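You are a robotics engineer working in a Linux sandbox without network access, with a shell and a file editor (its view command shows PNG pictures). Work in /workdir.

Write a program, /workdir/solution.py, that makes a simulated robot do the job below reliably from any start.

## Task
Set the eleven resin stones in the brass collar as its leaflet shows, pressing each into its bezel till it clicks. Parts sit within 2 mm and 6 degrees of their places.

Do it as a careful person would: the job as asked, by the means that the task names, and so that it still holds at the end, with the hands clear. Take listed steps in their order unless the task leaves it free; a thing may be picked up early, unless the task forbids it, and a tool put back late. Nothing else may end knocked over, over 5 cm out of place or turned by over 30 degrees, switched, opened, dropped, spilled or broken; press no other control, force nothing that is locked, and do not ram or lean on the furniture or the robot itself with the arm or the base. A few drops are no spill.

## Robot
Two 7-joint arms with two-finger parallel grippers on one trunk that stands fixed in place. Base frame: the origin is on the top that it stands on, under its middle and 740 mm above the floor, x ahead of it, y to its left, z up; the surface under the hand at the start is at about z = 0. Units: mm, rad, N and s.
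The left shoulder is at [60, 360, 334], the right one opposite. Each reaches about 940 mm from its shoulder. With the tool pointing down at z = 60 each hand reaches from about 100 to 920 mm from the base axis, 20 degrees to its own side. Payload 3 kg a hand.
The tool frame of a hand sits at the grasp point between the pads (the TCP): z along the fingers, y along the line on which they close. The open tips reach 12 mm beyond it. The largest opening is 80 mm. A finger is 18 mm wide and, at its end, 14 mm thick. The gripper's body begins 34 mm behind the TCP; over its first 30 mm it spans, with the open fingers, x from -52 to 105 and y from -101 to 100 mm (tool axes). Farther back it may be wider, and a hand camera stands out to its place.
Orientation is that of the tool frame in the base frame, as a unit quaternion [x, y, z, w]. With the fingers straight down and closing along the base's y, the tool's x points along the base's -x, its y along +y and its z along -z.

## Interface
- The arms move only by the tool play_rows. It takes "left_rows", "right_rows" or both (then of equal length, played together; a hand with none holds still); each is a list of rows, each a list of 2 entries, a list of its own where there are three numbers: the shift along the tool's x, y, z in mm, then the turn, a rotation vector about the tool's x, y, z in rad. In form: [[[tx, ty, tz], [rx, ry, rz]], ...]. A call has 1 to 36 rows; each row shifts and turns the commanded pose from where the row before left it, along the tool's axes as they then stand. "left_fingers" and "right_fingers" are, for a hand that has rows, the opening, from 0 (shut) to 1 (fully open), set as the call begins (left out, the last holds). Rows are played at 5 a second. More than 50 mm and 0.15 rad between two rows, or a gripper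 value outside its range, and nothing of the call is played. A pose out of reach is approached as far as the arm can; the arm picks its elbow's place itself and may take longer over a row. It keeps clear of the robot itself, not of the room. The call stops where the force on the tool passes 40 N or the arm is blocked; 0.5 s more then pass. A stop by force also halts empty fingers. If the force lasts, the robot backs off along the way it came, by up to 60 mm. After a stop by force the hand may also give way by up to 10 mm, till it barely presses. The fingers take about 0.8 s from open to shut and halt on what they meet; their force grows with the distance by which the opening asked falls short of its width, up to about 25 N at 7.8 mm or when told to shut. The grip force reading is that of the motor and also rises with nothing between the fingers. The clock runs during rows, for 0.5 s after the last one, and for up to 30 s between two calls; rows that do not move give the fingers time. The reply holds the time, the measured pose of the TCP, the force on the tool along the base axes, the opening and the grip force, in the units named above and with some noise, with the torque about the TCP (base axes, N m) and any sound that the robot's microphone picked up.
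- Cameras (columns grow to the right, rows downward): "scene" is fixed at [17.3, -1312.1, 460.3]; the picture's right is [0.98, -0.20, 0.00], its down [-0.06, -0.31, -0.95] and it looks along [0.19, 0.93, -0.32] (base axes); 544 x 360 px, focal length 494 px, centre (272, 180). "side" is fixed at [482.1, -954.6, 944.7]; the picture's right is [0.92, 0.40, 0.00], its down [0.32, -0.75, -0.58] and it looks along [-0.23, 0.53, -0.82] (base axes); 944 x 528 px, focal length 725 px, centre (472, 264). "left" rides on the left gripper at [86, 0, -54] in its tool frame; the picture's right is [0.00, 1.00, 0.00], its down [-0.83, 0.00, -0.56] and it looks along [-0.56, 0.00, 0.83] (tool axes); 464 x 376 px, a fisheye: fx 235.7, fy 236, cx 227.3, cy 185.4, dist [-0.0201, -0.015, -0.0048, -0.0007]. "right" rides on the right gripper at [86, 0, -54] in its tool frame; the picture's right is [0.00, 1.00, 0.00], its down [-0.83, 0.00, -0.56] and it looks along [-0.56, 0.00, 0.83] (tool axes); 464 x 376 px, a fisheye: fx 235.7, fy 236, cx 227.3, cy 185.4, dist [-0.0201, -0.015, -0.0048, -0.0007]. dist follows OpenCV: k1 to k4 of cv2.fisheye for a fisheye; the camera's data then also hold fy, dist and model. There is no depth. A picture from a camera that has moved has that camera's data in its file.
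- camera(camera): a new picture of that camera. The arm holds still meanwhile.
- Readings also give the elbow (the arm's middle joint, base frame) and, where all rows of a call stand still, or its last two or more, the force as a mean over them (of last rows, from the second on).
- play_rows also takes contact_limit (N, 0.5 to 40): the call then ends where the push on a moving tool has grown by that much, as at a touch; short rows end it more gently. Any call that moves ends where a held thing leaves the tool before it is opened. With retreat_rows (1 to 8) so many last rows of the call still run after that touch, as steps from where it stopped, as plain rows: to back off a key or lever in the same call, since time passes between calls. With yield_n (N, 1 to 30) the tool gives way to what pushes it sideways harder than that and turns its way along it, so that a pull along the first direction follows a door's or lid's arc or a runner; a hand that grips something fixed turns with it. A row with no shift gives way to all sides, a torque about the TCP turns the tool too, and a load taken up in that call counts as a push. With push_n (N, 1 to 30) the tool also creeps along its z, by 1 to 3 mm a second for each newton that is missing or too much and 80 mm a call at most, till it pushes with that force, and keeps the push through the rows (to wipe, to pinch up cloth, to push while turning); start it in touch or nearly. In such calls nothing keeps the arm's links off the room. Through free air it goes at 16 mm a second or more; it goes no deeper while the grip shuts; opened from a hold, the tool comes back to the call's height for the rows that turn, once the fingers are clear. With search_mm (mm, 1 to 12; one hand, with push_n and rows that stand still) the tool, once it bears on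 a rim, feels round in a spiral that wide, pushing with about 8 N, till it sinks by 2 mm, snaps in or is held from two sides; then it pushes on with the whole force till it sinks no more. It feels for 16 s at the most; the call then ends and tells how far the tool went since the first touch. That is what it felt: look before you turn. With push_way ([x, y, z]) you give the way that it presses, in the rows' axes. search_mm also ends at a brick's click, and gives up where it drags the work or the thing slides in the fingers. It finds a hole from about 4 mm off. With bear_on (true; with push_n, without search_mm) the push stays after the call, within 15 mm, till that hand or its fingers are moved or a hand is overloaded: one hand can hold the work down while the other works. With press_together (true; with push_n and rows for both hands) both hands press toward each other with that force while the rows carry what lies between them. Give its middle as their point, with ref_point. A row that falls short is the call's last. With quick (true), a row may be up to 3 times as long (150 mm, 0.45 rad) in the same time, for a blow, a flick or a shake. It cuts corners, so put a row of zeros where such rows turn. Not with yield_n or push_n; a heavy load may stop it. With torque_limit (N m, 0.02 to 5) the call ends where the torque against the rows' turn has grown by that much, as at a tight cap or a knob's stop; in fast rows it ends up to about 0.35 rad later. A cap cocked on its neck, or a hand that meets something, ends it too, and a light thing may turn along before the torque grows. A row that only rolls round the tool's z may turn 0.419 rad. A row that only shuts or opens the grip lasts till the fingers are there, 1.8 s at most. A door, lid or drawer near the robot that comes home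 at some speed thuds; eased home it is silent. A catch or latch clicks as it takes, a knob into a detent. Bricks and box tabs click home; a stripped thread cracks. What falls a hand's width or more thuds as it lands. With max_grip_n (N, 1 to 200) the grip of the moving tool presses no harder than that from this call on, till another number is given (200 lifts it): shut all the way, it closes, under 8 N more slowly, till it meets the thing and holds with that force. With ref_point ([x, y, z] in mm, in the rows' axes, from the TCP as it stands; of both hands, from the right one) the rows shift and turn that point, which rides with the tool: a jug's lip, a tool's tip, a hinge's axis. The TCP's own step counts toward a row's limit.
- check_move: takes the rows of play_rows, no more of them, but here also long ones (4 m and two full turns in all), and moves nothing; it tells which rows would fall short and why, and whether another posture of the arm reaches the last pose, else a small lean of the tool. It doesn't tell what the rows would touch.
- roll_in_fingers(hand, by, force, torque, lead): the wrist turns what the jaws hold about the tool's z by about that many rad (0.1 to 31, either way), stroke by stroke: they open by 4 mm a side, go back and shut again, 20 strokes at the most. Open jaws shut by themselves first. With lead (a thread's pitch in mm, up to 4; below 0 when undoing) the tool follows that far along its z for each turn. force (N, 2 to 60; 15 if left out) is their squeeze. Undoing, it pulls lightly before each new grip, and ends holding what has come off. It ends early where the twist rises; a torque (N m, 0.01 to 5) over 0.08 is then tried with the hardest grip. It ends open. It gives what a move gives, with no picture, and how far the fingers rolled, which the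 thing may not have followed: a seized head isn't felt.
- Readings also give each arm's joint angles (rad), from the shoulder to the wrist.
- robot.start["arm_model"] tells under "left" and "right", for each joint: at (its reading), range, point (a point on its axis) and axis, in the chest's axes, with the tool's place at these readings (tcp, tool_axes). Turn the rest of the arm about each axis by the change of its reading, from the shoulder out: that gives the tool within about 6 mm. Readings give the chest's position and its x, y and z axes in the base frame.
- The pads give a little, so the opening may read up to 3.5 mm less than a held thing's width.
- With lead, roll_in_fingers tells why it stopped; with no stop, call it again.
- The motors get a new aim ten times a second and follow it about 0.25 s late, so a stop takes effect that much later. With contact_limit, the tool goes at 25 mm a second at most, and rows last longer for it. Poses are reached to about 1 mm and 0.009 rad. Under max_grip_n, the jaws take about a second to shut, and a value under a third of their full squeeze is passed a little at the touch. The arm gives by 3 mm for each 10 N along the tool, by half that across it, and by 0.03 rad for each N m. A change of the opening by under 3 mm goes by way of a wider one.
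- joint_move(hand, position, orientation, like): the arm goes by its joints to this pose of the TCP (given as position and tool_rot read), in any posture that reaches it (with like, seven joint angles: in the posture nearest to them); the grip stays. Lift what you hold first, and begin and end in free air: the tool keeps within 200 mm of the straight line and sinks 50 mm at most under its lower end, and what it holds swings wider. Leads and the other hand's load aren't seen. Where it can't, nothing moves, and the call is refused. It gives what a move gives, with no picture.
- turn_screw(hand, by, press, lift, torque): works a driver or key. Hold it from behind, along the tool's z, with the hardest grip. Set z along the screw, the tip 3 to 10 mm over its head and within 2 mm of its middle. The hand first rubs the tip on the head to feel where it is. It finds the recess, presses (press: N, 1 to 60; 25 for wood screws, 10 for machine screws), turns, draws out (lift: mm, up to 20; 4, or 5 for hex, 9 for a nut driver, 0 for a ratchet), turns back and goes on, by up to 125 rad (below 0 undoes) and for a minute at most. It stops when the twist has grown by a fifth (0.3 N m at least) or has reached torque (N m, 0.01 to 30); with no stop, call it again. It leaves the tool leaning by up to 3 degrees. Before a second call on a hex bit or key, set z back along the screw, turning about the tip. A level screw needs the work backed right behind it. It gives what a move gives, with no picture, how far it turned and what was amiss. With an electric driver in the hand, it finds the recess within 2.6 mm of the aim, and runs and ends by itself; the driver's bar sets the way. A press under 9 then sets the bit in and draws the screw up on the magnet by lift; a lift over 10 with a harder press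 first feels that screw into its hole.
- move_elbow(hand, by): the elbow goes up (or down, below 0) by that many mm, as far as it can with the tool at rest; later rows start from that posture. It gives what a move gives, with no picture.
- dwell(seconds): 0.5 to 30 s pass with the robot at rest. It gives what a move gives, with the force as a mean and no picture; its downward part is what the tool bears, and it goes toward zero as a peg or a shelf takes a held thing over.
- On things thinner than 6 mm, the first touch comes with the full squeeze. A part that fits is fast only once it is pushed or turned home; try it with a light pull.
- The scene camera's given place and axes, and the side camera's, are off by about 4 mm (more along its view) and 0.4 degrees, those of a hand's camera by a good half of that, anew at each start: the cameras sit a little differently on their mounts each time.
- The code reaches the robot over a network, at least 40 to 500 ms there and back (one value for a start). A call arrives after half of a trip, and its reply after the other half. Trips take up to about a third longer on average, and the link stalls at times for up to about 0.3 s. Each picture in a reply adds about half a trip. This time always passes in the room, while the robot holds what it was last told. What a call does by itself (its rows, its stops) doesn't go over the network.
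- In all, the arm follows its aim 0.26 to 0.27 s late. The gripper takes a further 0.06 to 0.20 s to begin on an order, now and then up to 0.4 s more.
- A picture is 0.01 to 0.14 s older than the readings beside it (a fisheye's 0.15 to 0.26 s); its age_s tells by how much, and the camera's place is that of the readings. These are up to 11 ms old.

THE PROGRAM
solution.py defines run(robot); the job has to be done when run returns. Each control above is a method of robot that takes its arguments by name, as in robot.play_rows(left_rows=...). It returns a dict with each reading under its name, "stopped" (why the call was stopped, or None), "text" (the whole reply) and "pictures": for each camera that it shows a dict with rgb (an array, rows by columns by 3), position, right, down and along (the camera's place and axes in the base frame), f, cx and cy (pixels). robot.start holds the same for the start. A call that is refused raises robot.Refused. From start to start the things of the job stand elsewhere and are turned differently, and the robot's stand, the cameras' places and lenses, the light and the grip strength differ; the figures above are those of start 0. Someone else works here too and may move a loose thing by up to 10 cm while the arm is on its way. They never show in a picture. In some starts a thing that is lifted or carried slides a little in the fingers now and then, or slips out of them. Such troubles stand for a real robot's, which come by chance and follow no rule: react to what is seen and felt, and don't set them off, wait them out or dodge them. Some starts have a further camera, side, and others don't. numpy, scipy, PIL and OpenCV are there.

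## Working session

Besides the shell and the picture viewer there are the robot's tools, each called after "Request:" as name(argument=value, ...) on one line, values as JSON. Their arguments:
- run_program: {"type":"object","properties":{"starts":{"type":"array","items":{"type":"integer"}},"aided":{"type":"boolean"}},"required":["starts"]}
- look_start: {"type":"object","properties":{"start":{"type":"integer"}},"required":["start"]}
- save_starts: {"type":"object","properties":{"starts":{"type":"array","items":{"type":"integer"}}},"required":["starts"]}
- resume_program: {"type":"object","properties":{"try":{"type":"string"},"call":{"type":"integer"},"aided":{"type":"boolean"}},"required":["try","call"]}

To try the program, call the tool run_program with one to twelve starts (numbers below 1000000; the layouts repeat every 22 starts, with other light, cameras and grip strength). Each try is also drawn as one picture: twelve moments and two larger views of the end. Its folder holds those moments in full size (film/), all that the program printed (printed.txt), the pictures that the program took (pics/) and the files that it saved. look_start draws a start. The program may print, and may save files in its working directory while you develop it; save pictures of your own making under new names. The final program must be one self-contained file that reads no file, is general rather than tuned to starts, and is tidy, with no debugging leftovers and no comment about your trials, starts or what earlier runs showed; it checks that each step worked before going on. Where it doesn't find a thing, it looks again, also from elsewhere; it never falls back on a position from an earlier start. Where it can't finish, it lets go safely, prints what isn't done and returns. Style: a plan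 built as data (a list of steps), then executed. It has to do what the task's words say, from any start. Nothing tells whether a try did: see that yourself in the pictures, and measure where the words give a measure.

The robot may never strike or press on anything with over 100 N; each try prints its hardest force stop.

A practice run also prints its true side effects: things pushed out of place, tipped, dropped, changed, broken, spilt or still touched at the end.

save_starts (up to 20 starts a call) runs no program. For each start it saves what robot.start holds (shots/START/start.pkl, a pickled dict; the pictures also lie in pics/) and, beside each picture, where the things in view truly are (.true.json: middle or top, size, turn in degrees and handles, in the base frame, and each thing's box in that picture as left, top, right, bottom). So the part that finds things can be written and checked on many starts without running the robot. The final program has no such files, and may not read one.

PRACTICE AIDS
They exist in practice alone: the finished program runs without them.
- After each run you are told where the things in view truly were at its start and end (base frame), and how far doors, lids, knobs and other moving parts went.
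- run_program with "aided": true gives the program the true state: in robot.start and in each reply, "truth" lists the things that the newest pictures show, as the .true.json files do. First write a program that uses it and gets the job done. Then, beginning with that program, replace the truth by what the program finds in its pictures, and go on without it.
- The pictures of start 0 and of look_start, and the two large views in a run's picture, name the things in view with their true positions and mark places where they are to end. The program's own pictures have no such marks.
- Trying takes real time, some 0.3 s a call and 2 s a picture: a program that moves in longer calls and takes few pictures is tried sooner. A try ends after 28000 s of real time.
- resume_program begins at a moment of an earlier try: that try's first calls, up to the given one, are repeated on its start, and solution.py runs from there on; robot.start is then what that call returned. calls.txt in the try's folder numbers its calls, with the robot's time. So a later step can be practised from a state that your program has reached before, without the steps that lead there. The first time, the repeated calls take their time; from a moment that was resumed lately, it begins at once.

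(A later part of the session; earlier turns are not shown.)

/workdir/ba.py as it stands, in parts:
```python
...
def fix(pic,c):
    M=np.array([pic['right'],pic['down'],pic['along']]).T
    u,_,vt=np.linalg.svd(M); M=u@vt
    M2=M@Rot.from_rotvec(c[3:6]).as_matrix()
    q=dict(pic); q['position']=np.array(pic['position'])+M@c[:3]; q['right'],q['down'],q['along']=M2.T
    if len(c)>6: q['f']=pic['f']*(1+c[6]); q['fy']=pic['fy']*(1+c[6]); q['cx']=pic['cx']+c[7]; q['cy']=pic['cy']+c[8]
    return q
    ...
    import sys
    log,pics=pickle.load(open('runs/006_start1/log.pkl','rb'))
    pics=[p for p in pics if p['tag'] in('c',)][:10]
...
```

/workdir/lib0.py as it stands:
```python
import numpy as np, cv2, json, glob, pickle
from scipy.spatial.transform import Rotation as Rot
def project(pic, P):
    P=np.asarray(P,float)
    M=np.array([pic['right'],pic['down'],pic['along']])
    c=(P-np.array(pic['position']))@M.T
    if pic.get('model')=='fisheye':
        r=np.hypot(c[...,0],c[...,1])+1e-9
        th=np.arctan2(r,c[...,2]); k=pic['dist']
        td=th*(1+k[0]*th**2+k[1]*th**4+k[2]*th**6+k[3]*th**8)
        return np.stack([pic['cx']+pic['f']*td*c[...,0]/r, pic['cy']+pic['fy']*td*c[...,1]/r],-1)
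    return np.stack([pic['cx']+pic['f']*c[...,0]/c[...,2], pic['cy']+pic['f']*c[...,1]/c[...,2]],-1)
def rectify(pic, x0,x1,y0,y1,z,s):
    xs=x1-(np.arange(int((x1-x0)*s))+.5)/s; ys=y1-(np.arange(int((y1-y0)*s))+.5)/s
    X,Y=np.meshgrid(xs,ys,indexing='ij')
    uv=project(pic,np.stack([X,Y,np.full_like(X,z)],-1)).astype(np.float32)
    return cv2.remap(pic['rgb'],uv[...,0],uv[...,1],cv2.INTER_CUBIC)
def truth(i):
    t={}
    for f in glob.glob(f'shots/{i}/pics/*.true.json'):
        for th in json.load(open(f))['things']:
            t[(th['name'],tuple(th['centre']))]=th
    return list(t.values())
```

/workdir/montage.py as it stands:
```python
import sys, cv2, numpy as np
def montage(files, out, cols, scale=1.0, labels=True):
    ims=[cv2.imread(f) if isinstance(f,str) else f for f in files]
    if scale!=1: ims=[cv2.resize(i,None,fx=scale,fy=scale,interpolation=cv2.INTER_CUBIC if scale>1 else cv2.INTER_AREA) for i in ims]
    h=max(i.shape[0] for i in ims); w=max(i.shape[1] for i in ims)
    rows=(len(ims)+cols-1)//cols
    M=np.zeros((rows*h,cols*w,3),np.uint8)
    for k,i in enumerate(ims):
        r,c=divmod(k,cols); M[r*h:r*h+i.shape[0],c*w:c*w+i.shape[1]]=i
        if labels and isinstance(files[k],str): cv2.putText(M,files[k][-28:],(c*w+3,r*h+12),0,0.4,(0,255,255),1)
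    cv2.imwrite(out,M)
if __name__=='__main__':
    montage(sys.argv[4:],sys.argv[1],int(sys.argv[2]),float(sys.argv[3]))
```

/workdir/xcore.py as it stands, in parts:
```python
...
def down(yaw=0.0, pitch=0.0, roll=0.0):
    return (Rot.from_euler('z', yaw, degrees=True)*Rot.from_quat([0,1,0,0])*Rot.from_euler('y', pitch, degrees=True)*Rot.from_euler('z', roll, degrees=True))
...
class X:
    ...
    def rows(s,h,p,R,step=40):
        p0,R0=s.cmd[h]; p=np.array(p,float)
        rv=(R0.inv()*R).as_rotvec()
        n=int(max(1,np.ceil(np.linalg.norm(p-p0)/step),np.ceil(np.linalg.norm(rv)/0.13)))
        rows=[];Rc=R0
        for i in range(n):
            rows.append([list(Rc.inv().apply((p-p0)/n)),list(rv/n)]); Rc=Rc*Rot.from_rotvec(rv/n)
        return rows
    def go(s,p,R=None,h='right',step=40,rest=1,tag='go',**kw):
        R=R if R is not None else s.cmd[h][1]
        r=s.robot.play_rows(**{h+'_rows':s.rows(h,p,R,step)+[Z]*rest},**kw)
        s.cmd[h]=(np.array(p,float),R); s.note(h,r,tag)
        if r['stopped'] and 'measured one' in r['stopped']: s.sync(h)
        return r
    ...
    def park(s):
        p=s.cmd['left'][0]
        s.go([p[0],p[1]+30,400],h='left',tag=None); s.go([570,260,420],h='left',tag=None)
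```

View /workdir/v/a.png

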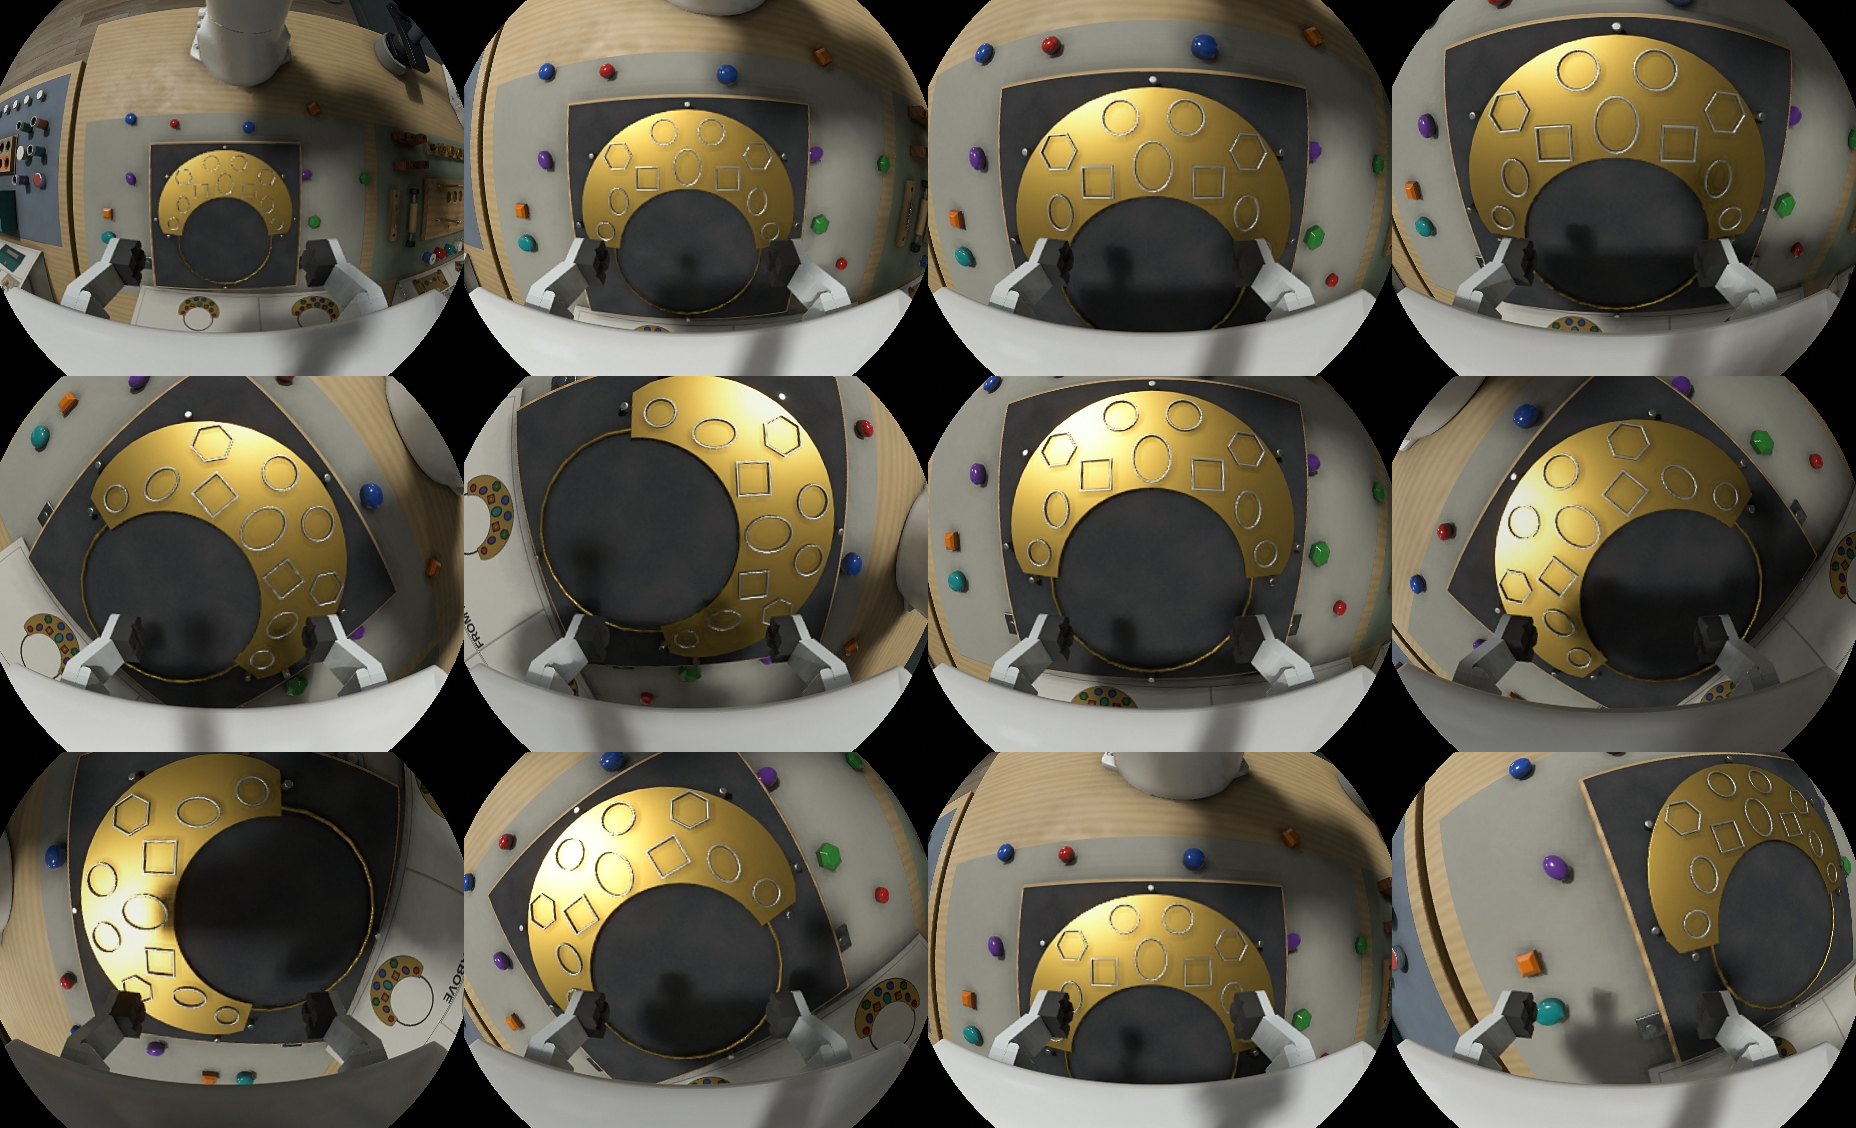

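View /workdir/v/b.png

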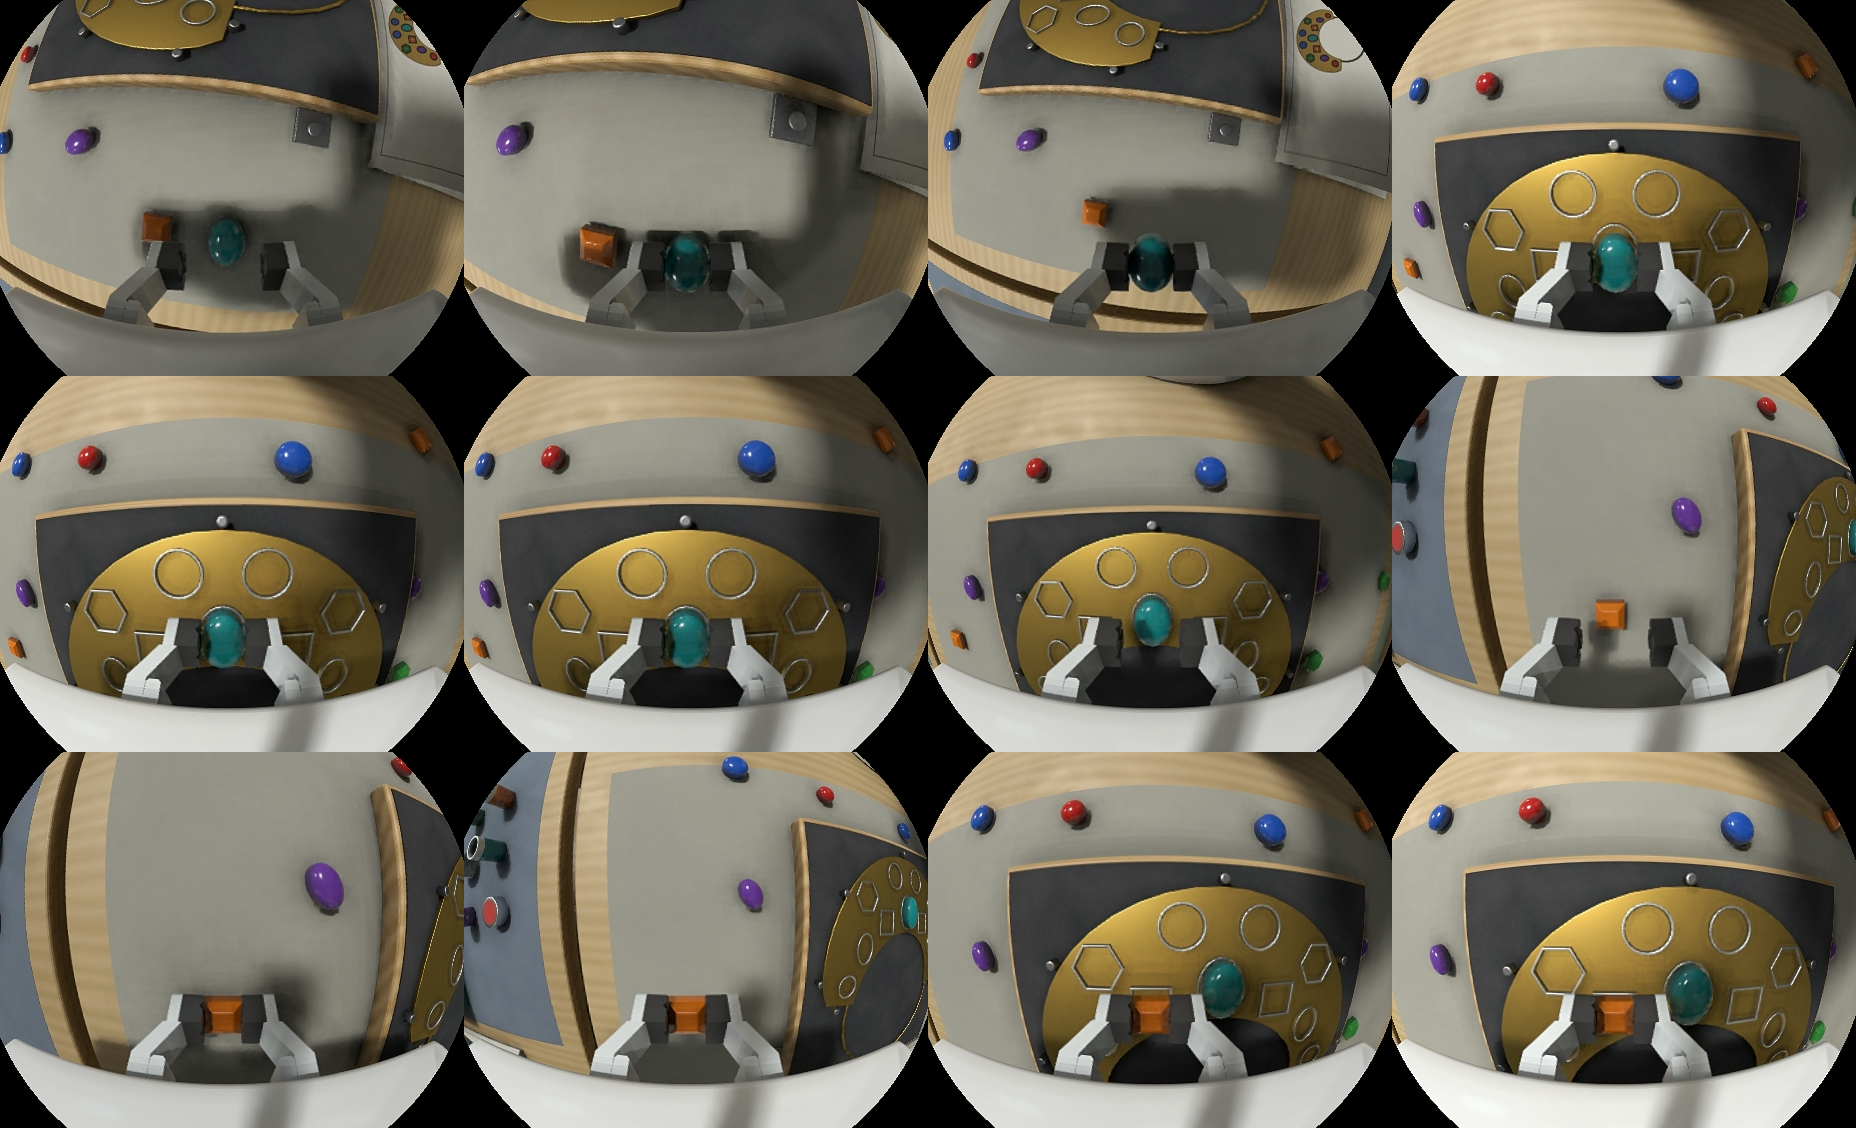

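```bash
cd /workdir && for r in 003 004 005 007; do echo == $r; sed -n '/def run/,$p' runs/${r}_start1/solution.py | head -40; head -c 2500 runs/${r}_start1/printed.txt; done; python -c "
import pickle
s=pickle.load(open('shots/1/start.pkl','rb'))
print(s.keys()); print(s['arm_model']['right'])"
```

```text
== 003
def run(robot):
    st = dict(robot.start)
    log = []
    def pose(h): return np.array(st[h+'_position']), Rot.from_quat(st[h+'_tool_rot'])
    def go(h, p, R, **kw):
        p0, R0 = pose(h)
        p = np.array(p, float)
        rv = (R0.inv()*R).as_rotvec()
        n = int(max(1, np.ceil(np.linalg.norm(p-p0)/40), np.ceil(np.linalg.norm(rv)/0.13)))
        rows = []
        Rc = R0
        for i in range(n):
            rows.append([list(Rc.inv().apply((p-p0)/n)), list(rv/n)])
            Rc = Rc*Rot.from_rotvec(rv/n)
        r = getattr(robot,'play_rows')(**{h+'_rows': rows}, **kw)
        st.update(r)
        print('goal', p, 'got', r[h+'_position'], r['stopped'], list(r['pictures']))
        return r
    def pic(c):
        r = robot.camera(camera=c)
        log.append(r)
        return r
    r = go('right', [400,-390,250], down(0, 0)); print(r['text']); print(r.keys())
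    r = pic('right'); print(r['text'])
    go('right', [450,-340,230], down(0, -20)); pic('right')
    go('right', [500,-270,250], down(0, -10)); pic('right')
    go('right', [500,-400,250], down(0, -10)); pic('right')
    go('right', [440,-400,150], down(0, -10)); pic('right')
    go('right', [360,-390,150], down(0, 0)); pic('right')
    go('right', [340,-390,80], down(0, 0)); pic('right')
    go('right', [340,-390,120], down(0, 30)); pic('right')
    go('right', [310,-390,70], down(0, 30)); pic('right')
    go('right', [310,-390,50], down(0, 0)); pic('right')
    go('right', [310,-390,50], down(0, 0), right_fingers=0.0); pic('right'); pic('side'); pic('scene')
    go('right', [310,-390,150], down(0, 0));
    go('right', [398,-603,150], down(0, 0), right_fingers=1.0); pic('right')
    go('right', [398,-603,50], down(0, 0)); pic('right')
    go('right', [375,-603,30], down(0, 0)); pic('right')
    go('right', [375,-603,200], down(0, 0)); pic('right')
    pickle.dump(log, open('log.pkl','wb'))
goal [ 400. -390.  250.] got [400.3, -390.3, 246.5] None []
clock: 1.5
left_position: [594.2, -84.0, 311.2]
left_tool_rot: [-0.001, 1.0, 0.0, 0.0]
left_wrist_force: [0.9, 0.3, 1.1]
left_wrist_torque: [0.01, 0.03, -0.01]
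left_finger_gap: 80.1
left_grip_force: 0.1
left_joint angles: [0.665, 0.476, 0.037, 1.456, -0.017, 1.21, 0.705]
left_elbow: [231.0, 222.5, 577.2]
right_position: [400.3, -390.3, 246.5]
right_tool_rot: [-0.001, 1.0, -0.001, -0.002]
right_wrist_force: [0.5, 0.1, 0.2]
right_wrist_torque: [0.02, -0.02, 0.01]
right_finger_gap: 80.1
right_grip_force: 0.0
right_joint angles: [0.208, -0.546, -0.319, 2.82, -0.22, 0.859, 0.077]
right_elbow: [-31.4, -404.8, 646.8]
right joints allow a turn about the tool's z of: [2.967, -4.363]
chest position: [0.0, 0.0, 334.0]
chest axes: [[1.0, 0.0, 0.0], [0.0, 1.0, 0.0], [0.0, 0.0, 1.0]]
dict_keys(['stopped', 'text', 'clock', 'left_position', 'left_tool_rot', 'left_wrist_force', 'left_wrist_torque', 'left_finger_gap', 'left_grip_force', 'left_joint angles', 'left_elbow', 'right_position', 'right_tool_rot', 'right_wrist_force', 'right_wrist_torque', 'right_finger_gap', 'right_grip_force', 'right_joint angles', 'right_elbow', "right joints allow a turn about the tool's z of", 'chest position', 'chest axes', 'truth', 'pictures'])
taken
goal [ 450. -340.  230.] got [447.6, -338.6, 232.4] None []
goal [ 500. -270.  250.] got [499.8, -270.9, 252.3] None []
goal [ 500. -400.  250.] got [502.3, -401.0, 248.6] None []
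goal [ 440. -400.  150.] got [443.1, -397.1, 151.9] None []
goal [ 360. -390.  150.] got [355.4, -393.1, 149.2] None []
goal [ 340. -390.   80.] got [341.4, -391.7, 78.5] None []
goal [ 340. -390.  120.] got [340.9, -387.8, 120.5] None []
goal [ 310. -390.   70.] got [311.9, -389.9, 66.9] None []
goal [ 310. -390.   50.] got [307.7, -389.8, 52.6] None []
goal [ 310. -390.   50.] got [309.8, -389.3, 50.1] None []
goal [ 310. -390.  150.] got [310.7, -390.2, 87.1] None []
goal [ 398. -603.  150.] got [395.0, -602.9, 151.9] None []
goal [ 398. -603.   50.] got [397.7, -602.1, 50.2] None []
goal [ 375. -603.   30.] got [375.1, -602.2, 30.7] None []
goal [ 375. -603.  200.] got [378.9, -606.5, 199.5] None []
== 004
def run(robot):
    st = dict(robot.start)
    log = []
    cmd = {h:(np.array(st[h+'_position']), Rot.from_quat(st[h+'_tool_rot'])) for h in ('left','right')}
    def show(h, r, tag=''):
        p,R = cmd[h]
        print(tag, 't', r['clock'], 'err', np.round(np.array(r[h+'_position'])-p,1), np.round(np.degrees((Rot.from_quat(r[h+'_tool_rot'])*R.inv()).as_rotvec()),2), r[h+'_joint angles'], r['stopped'])
        log.append({k:v for k,v in r.items() if k!='pictures'})
    def go(h, p, R, **kw):
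        p0, R0 = cmd[h]
        p = np.array(p, float)
        rv = (R0.inv()*R).as_rotvec()
        n = int(max(1, np.ceil(np.linalg.norm(p-p0)/40), np.ceil(np.linalg.norm(rv)/0.13)))
        rows = []
        Rc = R0
        for i in range(n):
            rows.append([list(Rc.inv().apply((p-p0)/n)), list(rv/n)])
            Rc = Rc*Rot.from_rotvec(rv/n)
        r = robot.play_rows(**{h+'_rows': rows}, **kw)
        st.update(r); cmd[h]=(p,R)
        show(h, r, f'go {p}')
        return r
    def hold(h):
        for i in range(2):
            r = robot.play_rows(**{h+'_rows': [[[0,0,0],[0,0,0]]]}); show(h, r, '   zero')
        r = robot.dwell(seconds=1.0); show(h, r, '   dwell')
    go('right', [400,-390,250], down(0, 0)); hold('right')
    go('right', [400,-500,150], down(30, 0)); hold('right')
    go('right', [400.5,-500,150], down(30, 0)); hold('right')
    go('right', [401,-500,150], down(30, 0)); hold('right')
    go('right', [350,-450,150], down(0, 0)); hold('right')
    def check(h, p, R):
        p0,R0 = cmd[h]
        r = robot.check_move(**{h+'_rows': [[list(R0.inv().apply(np.array(p)-p0)), list((R0.inv()*R).as_rotvec())]]})
        return r
    r = check('right',[350,-450,100],down()); print(r)
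    for rad in (105,120,140,170,210):
        for yaw in (0,45,90,135,179):
            r = check('right',[60+rad,-360,15],down(yaw)); print('R',rad,yaw,0,r['text'])
    for rad in (105,120,140):
go [ 400. -390.  250.] t 1.4 err [ 0.4 -0.6 -2.9] [-0.11  0.23  0.11] [0.208, -0.548, -0.319, 2.82, -0.22, 0.86, 0.077] None
   zero t 2.6 err [ 0.4 -0.7 -3.3] [0. 0. 0.] [0.208, -0.548, -0.321, 2.824, -0.22, 0.855, 0.075] None
   zero t 3.8 err [ 0.3 -0.7 -3.3] [0. 0. 0.] [0.208, -0.548, -0.321, 2.824, -0.22, 0.855, 0.075] None
   dwell t 5.9 err [ 0.4 -0.7 -3.3] [0. 0. 0.] [0.208, -0.548, -0.321, 2.824, -0.22, 0.855, 0.075] None
go [ 400. -500.  150.] t 7.9 err [ 0.8 -1.5 -0.9] [-0.03  0.11 -0.09] [0.243, -0.201, -0.696, 2.817, -0.274, 0.496, -0.721] None
   zero t 9.1 err [ 0.8 -1.3 -0.8] [-0.14  0.08 -0.2 ] [0.243, -0.201, -0.695, 2.817, -0.276, 0.496, -0.719] None
   zero t 10.2 err [ 0.8 -1.3 -0.8] [-0.14  0.08 -0.2 ] [0.243, -0.201, -0.695, 2.817, -0.276, 0.496, -0.719] None
   dwell t 12.1 err [ 0.8 -1.3 -0.8] [-0.14  0.08 -0.2 ] [0.243, -0.201, -0.695, 2.817, -0.276, 0.496, -0.719] None
go [ 400.5 -500.   150. ] t 13.3 err [ 0.2 -0.6 -0.9] [-0.14  0.08 -0.2 ] [0.243, -0.202, -0.693, 2.819, -0.278, 0.496, -0.714] None
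   zero t 14.4 err [ 0.2 -0.6 -0.9] [-0.14  0.08 -0.2 ] [0.243, -0.202, -0.693, 2.819, -0.278, 0.496, -0.716] None
   zero t 15.5 err [ 0.2 -0.6 -0.9] [-0.14  0.08 -0.2 ] [0.243, -0.202, -0.693, 2.819, -0.278, 0.496, -0.716] None
   dwell t 17.6 err [ 0.2 -0.6 -0.9] [-0.14  0.08 -0.2 ] [0.243, -0.202, -0.693, 2.819, -0.278, 0.496, -0.716] None
go [ 401. -500.  150.] t 18.7 err [-0.3 -0.6 -0.9] [-0.14  0.08 -0.2 ] [0.243, -0.202, -0.693, 2.819, -0.278, 0.496, -0.716] None
   zero t 19.9 err [-0.3 -0.6 -0.9] [-0.14  0.08 -0.2 ] [0.243, -0.202, -0.693, 2.819, -0.278, 0.496, -0.716] None
   zero t 21.0 err [-0.3 -0.6 -0.9] [-0.14  0.08 -0.2 ] [0.243, -0.202, -0.693, 2.819, -0.278, 0.496, -0.716] None
   dwell t 22.9 err [-0.3 -0.6 -0.9] [-0.14  0.08 -0.2 ] [0.243, -0.202, -0.693, 2.819, -0.278, 0.496, -0.716] None
go [ 350. -450.  150.] t 24.9 err [-1.   0.5  0.1] [-0.34 -0.23 -0.23] [0.054, -0.398, -0.464, 3.018, -0.372, 0.508, -0.045] None
   zero t 26.0 err [-0.9  0.6  0. ] [-0.23 -0.11  0.  ] [0.058, -0.396, -0.468, 3.016, -0.37, 0.51, -0.051] None
   zero t 27.1 err [-0.9  0.6  0. ] [-0.23 -0.11  0.  ] [0.058, -0.396, -0.468, 3.016, -0.37, 0.51, -0.051] None
   dwell t 29.1 err [-0.9  0.6  0. ] [-0.23 -0.11  0.  ] [0.058, -0.396, -0.468, 3.016, -0.37, 0.51, -0.051] None
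{'stopped': None, 'text': 'every row is in reach', 'every row is in reach': '', 'pictures': {}}
R 105 0 0 right hand would fall short: row 1 (row 1: joint 4 at its en== 005
def run(robot):
    st = dict(robot.start)
    log = []
    cmd = {h:(np.array(st[h+'_position']), Rot.from_quat(st[h+'_tool_rot'])) for h in ('left','right')}
    def go(h, p, R, **kw):
        p0, R0 = cmd[h]
        p = np.array(p, float)
        rv = (R0.inv()*R).as_rotvec()
        n = int(max(1, np.ceil(np.linalg.norm(p-p0)/40), np.ceil(np.linalg.norm(rv)/0.13)))
        rows = []
        Rc = R0
        for i in range(n):
            rows.append([list(Rc.inv().apply((p-p0)/n)), list(rv/n)])
            Rc = Rc*Rot.from_rotvec(rv/n)
        r = robot.play_rows(**{h+'_rows': rows}, **kw)
        st.update(r); cmd[h]=(p,R)
        print('go',p,r[h+'_position'],r[h+'_joint angles'])
        return r
    def check(h, poses):
        p0,R0 = cmd[h]; rows=[]
        for p,R in poses:
            p=np.array(p,float)
            rows.append([list(R0.inv().apply(p-p0)), list((R0.inv()*R).as_rotvec())]); p0,R0=p,R
        return robot.check_move(**{h+'_rows': rows})['text']
    go('left', [450,250,300], down())
    go('right', [380,-360,200], down(0, 20), right_fingers=0.45)
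    go('right', [330,-360,120], down(0, 45))
    B=np.array([60,-360,15.])
    for phi in (-40,0,45):
        u=np.array([np.cos(np.radians(phi)),np.sin(np.radians(phi)),0])
        for pitch in (40,48,55):
            out=[]
            for d in (-45,-30,-15,0,15,30,45):
                R=down(phi+d,pitch)
                t=check('right',[(B+u*250,R),(B+u*80,R)])
                log.append((phi,pitch,d,t))
                m=re.findall(r'row (\d): (.*?); short by ([\d.]+) mm and ([\d.]+) rad',t)
                out.append(' '.join(f"{a}{'J' if 'joint' in b else 'B'}{80+float(c):.0f}/{e}" for a,b,c,e in m) or 'ok')
            print(phi,pitch,out)
    pickle.dump(log, open('log.pkl','wb'))
go [450. 250. 300.] [449.4, 249.5, 299.6] [0.414, -0.401, -0.133, 2.574, -0.061, 0.965, 0.326]
go [ 380. -360.  200.] [379.2, -360.1, 200.2] [0.288, -0.286, -0.297, 2.7, -0.086, 1.07, 0.075]
go [ 330. -360.  120.] [329.7, -359.4, 120.5] [0.305, 0.105, -0.3, 2.597, 0.033, 1.229, -0.028]
-40 40 ['2B134/0.0', '2B139/0.0', '2B139/0.0', '2B139/0.0', '2B140/0.0', '2B137/0.0', '2B131/0.0']
-40 48 ['2B124/0.0', '2B127/0.0', '2B124/0.0', '2B126/0.0', '2B127/0.0', '2B127/0.0', '2B125/0.0']
-40 55 ['2B115/0.0', '2B114/0.0', '2B111/0.0', '2B112/0.0', '2B115/0.0', '2B117/0.0', '2B118/0.0']
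0 40 ['2B140/0.0', '2B146/0.0', '2B145/0.0', '2B143/0.0', '2B145/0.0', '2B143/0.0', '2B137/0.0']
0 48 ['2B130/0.0', '2B133/0.0', '2B130/0.0', '2B129/0.0', '2B132/0.0', '2B132/0.0', '2B129/0.0']
0 55 ['2B121/0.0', '2B120/0.0', '2B119/0.0', '2B119/0.0', '2B120/0.0', '2B122/0.0', '2B121/0.0']
45 40 ['2B141/0.0', '2B146/0.0', '2B149/0.0', '2B146/0.0', '2B148/0.0', '2B147/0.0', '2B139/0.0']
45 48 ['2B133/0.0', '2B135/0.0', '2B135/0.0', '2B132/0.0', '2B135/0.0', '2B136/0.0', '2B131/0.0']
45 55 ['2B123/0.0', '2B123/0.0', '2B122/0.0', '2B121/0.0', '2B123/0.0', '2B126/0.0', '2B123/0.0']
== 007
def run(robot):
    x=X(robot)
    p=x.cmd['left'][0]
    x.go([p[0]-40,p[1]+60,350],h='left'); x.go([520,130,350],h='left')
    x.go([420,-390,330],down(0,20))
    x.go([420,-390,380],down(0,70)); x.pic()
    x.go([380,-390,450],down(0,110)); x.pic()
    x.go([380,-350,450],down(-50,110)); x.pic()
    x.go([400,-330,450],down(-80,100)); x.pic()
    x.save()
go t 1.6 p [554.9, -24.8, 347.4] err [ 0.8 -0.7 -2.6] [0.  0.  0.1] F [0.5, 0.7, -0.4] gap 80.1 0.2 q [ 0.63  0.23  0.03  1.73 -0.01  1.18  0.67]  
go t 3.7 p [520.6, 130.7, 348.5] err [ 0.6  0.7 -1.5] [-0.1  0.   0.1] F [0.0, 0.2, 0.1] gap 80.1 0.0 q [ 0.51 -0.11 -0.05  2.15 -0.    1.1   0.47]  
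go t 5.7 p [418.4, -389.2, 331.4] err [-1.6  0.8  1.4] [ 0.2  0.  -0. ] F [0.3, 0.6, 0.4] gap 80.1 0.1 q [ 0.24 -0.37 -0.29  2.4  -0.1   1.45  0.02]  
go t 8.2 p [420.1, -390.4, 381.0] err [ 0.1 -0.4  1. ] [ 0.   0.  -0.2] F [0.2, -0.4, -0.6] gap 80.1 0.1 q [ 0.23  0.21 -0.3   1.82 -0.05  2.34 -0.11]  
go t 11.1 p [379.5, -391.4, 449.4] err [-0.5 -1.4 -0.6] [-0.  -0.2 -0.2] F [-0.6, -0.1, -0.2] gap 80.1 0.1 q [ 0.2   0.33 -0.24  1.84 -0.22  2.88 -0.28]  
go t 14.3 p [378.8, -350.0, 449.6] err [-1.2  0.  -0.4] [0.  0.1 0.1] F [-0.7, 0.0, 0.1] gap 80.1 0.1 q [ 0.54  0.22 -1.01  2.15  0.89  2.74  0.52]  
go t 17.2 p [399.4, -329.7, 450.6] err [-0.6  0.3  0.6] [-0.2  0.2 -0. ] F [-0.1, -0.1, -0.3] gap 80.1 0.0 q [ 0.52 -0.38 -0.99  2.49  1.09  1.96  0.92]  
dict_keys(['stopped', 'text', 'clock', 'left_position', 'left_tool_rot', 'left_wrist_force', 'left_wrist_torque', 'left_finger_gap', 'left_grip_force', 'left_joint angles', 'left_elbow', 'right_position', 'right_tool_rot', 'right_wrist_force', 'right_wrist_torque', 'right_finger_gap', 'right_grip_force', 'right_joint angles', 'right_elbow', 'chest position', 'chest axes', 'pictures', 'arm_model'])
{'at': [0.07383, -0.88314, -0.35133, 2.88747, -0.29915, 1.12417, -0.02251], 'range': [[-2.86234, 2.86234], [-1.72788, 1.72788], [-2.86234, 2.86234], [0.10472, 3.03687], [-2.86234, 2.86234], [-0.57596, 3.12414], [-3.64774, 2.07694]], 'point': [[60.0, -360.0, 0.0], [60.0, -360.0, 0.0], [-183.5, -378.0, 200.6], [-132.4, -402.7, 260.5], [247.3, -435.5, 165.7], [247.3, -435.5, 165.7], [335.3, -437.4, 58.7]], 'axis': [[0.0, 0.0, 1.0], [-0.0738, 0.9973, 0.0], [-0.7707, -0.057, 0.6347], [0.1485, 0.9525, 0.2659], [0.9017, -0.02, -0.4319], [0.0222, 0.9998, 0.0001], [-0.0001, 0.0001, -1.0]], 'slides': [False, False, False, False, False, False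, False], 'tcp': [335.3, -437.4, -41.3], 'tool_axes': [[-1.0, -0.0003, 0.0001], [-0.0003, 1.0, 0.0001], [-0.0001, 0.0001, -1.0]]}
```

```bash
cd /workdir && cat > exp.py <<'EOF'
def ori(yaw,pitch,roll):
    return Rot.from_euler('ZX',[yaw,roll],degrees=True)*Rot.from_quat([0,1,0,0])*Rot.from_euler('y',pitch,degrees=True)
def run(robot):
    x=X(robot); x.park()
    x.go([380,-360,200],down(0,20),tag=None)
    x.go([340,-360,120],down(0,40),right_fingers=1.0)
    print(x.st['right_joint angles'])
    def check(poses):
        p0,R0=x.cmd['right']; rows=[]
        for p,R in poses:
            p=np.array(p,float); rows.append([list(R0.inv().apply(p-p0)),list((R0.inv()*R).as_rotvec())]); p0,R0=p,R
        return robot.check_move(right_rows=rows)['text']
    rng=np.random.default_rng(0); out=[]
    B=np.array([60,-360,20.])
    for i in range(700):
        phi=rng.uniform(-70,75); a=rng.uniform(-85,85); p=rng.uniform(20,56); ro=rng.uniform(-20,20)*(i%2)
        u=np.array([np.cos(np.radians(phi)),np.sin(np.radians(phi)),0]); R=ori(phi+a,p,ro)
        t=check([(B+u*290,R),(B+u*70,R)])
        out.append((phi,a,p,ro,t))
    pickle.dump(out,open('reach.pkl','wb'))
    for o in out[:12]: print(np.round(o[:4]),o[4])
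EOF
cat xcore.py exp.py > solution.py
cat > geo.py <<'EOF'
from ba import *
from montage import montage
log,pics=pickle.load(open('runs/006_start1/log.pkl','rb'))
m=np.r_[1.52,1.92,-4.18,np.radians([-.043,.304,-.02])]
ims=[]
for i,z in ((6,19),(6,30),(4,30),(7,30)):
    im=rectify(fix(pics[i],m),220,500,-550,-230,z,3)[...,::-1].copy()
    im=cv2.convertScaleAbs(im,alpha=1.5)
    for x in range(220,501,20): cv2.line(im,(0,int((500-x)*3)),(12,int((500-x)*3)),(0,255,0),1); cv2.putText(im,str(x),(14,int((500-x)*3)+4),0,.35,(0,255,0))
    for y in range(-550,-229,20): cv2.line(im,(int((-230-y)*3),0),(int((-230-y)*3),12),(0,255,0),1); cv2.putText(im,str(y+390),(int((-230-y)*3)-10,24),0,.35,(0,255,0))
    ims.append(im)
montage(ims,'v/a.png',2,1.0)
EOF
python geo.py
```

```text
(no output)
```

Request:
run_program(starts=[1], aided=true)

```text
start 1: the program ran to its end; ended at 316 s after 704 calls; force stops 0; side effects: none; picture: runs/010_start1/film.png
truly, at the start (base frame, mm): oval teal stone middle [398.0, -603.0, 6.0], turned 8.0 degrees; square orange stone middle [168.0, -234.0, 6.0], turned -56.0 degrees; square orange stone middle [353.0, -601.0, 6.0], turned -92.0 degrees; oval purple stone middle [292.0, -552.0, 6.0], turned -63.0 degrees; oval purple stone middle [286.0, -254.0, 6.0], turned -161.0 degrees; round red stone middle [199.0, -475.0, 6.0], turned -62.0 degrees; round red stone middle [426.0, -187.0, 6.0], turned -80.0 degrees; round blue stone middle [208.0, -350.0, 6.0], turned -101.0 degrees; round blue stone middle [185.0, -557.0, 6.0], turned -56.0 degrees; six-sided green stone middle [367.0, -236.0, 6.0], turned -71.0 degrees; six-sided green stone middle [291.0, -130.0, 6.0], turned -38.0 degrees; brass collar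 middle [358.0, -390.0, 23.0], turned -90.0 degrees; collar leaflet middle [591.0, -337.0, 133.0], turned -93.0 degrees; blue thread spool middle [475.0, 90.0, 18.0], turned -90.0 degrees; loom leaflet middle [614.0, 205.0, 133.0], turned -90.0 degrees; comb bar middle [365.0, -50.0, 10.0], turned -90.0 degrees
truly, at the end (base frame, mm): oval teal stone middle [398.0, -603.0, 6.0], turned 8.0 degrees; square orange stone middle [168.0, -234.0, 6.0], turned -56.0 degrees; square orange stone middle [353.0, -601.0, 6.0], turned -92.0 degrees; oval purple stone middle [292.0, -552.0, 6.0], turned -63.0 degrees; oval purple stone middle [286.0, -254.0, 6.0], turned -161.0 degrees; round red stone middle [199.0, -475.0, 6.0], turned -62.0 degrees; round red stone middle [426.0, -187.0, 6.0], turned -80.0 degrees; round blue stone middle [208.0, -350.0, 6.0], turned -101.0 degrees; round blue stone middle [185.0, -557.0, 6.0], turned -56.0 degrees; six-sided green stone middle [367.0, -236.0, 6.0], turned -71.0 degrees; six-sided green stone middle [291.0, -130.0, 6.0], turned -38.0 degrees; brass collar middle [358.0, -390.0, 23.0], turned -90.0 degrees; collar leaflet middle [591.0, -337.0, 133.0], turned -93.0 degrees; comb bar middle [365.0, -50.0, 10.0], turned -90.0 degrees; loom leaflet middle [614.0, 205.0, 133.0], turned -90.0 degrees; loom cheek middle [264.0, -14.0, 26.0], turned -86.0 degrees
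go t 8.6 p [338.9, -359.1, 120.4] err [-1.1  0.9  0.4] [ 0.1  0.1 -0.1] F [0.1, -0.4, -0.5] gap 80.1 0.1 
[0.307, 0.066, -0.302, 2.623, 0.023, 1.155, -0.016]
[ 22. -39.  21.  -0.] right hand would fall short: row 2 (row 2: joint 4 at its end (1 is at the shoulder); short by 96.0 mm and 0.0 rad; no clear posture reaches the last pose from here)
[48. 70. 42.  9.] right hand would fall short: row 2 (row 2: the arm would meet the robot's body; short by 102.0 mm and 0.0 rad; no clear posture reaches the last pose from here)
[ 9. 74. 49. -0.] right hand would fall short: row 2 (row 2: the arm would meet the robot's body; short by 111.0 mm and 0.0 rad; no clear posture reaches the last pose from here)
[ 54. -79.  46. -13.] right hand would fall short: row 2 (row 2: the arm would meet the robot's body; short by 110.0 mm and 0.0 rad; no clear posture reaches the last pose from here)
[55.  7. 31. -0.] right hand would fall short: row 2 (row 2: the arm would meet the robot's body; short by 96.0 mm and 0.0 rad; no clear posture reaches the last pose from here)
[-66. -64.  44.   6.] right hand would fall short: row 2 (row 2: the arm would meet the robot's body; short by 81.0 mm and 0.0 rad; no clear posture reaches the last pose from here)
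[ 19. -20.  56.   0.] right hand would fall short: row 2 (row 2: the arm would meet the robot's body; short by 51.0 mm and 0.0 rad; no clear posture reaches the last pose from here)
[29. 26. 45. -4.] right hand would fall short: row 2 (row 2: the arm would meet the robot's body; short by 75.0 mm and 0.0 rad; no clear posture reaches the last pose from here)
[-50.  38.  39.  -0.] right hand would fall short: row 2 (row 2: joint 4 at its end (1 is at the shoulder); short by 71.0 mm and 0.0 rad; no clear posture reaches the last pose from here)
[ 0. 66. 54. -6.] right hand would fall short: row 2 (row 2: the arm would meet the robot's body; short by 98.0 mm and 0.0 rad; no clear posture reaches the last pose from here)
[ 13. -30.  41.  -0.] right hand would fall short: row 2 (row 2: the arm would meet the robot's body; short by 75.0 mm and 0.0 rad; no clear posture reaches the last pose from here)
[-13.  66.  28.   5.] right hand would fall short: row 2 (row 2: joint 4 at its end (1 is at the shoulder); short by 107.0 mm and 0.0 rad; no clear posture reaches the last pose from here)
```

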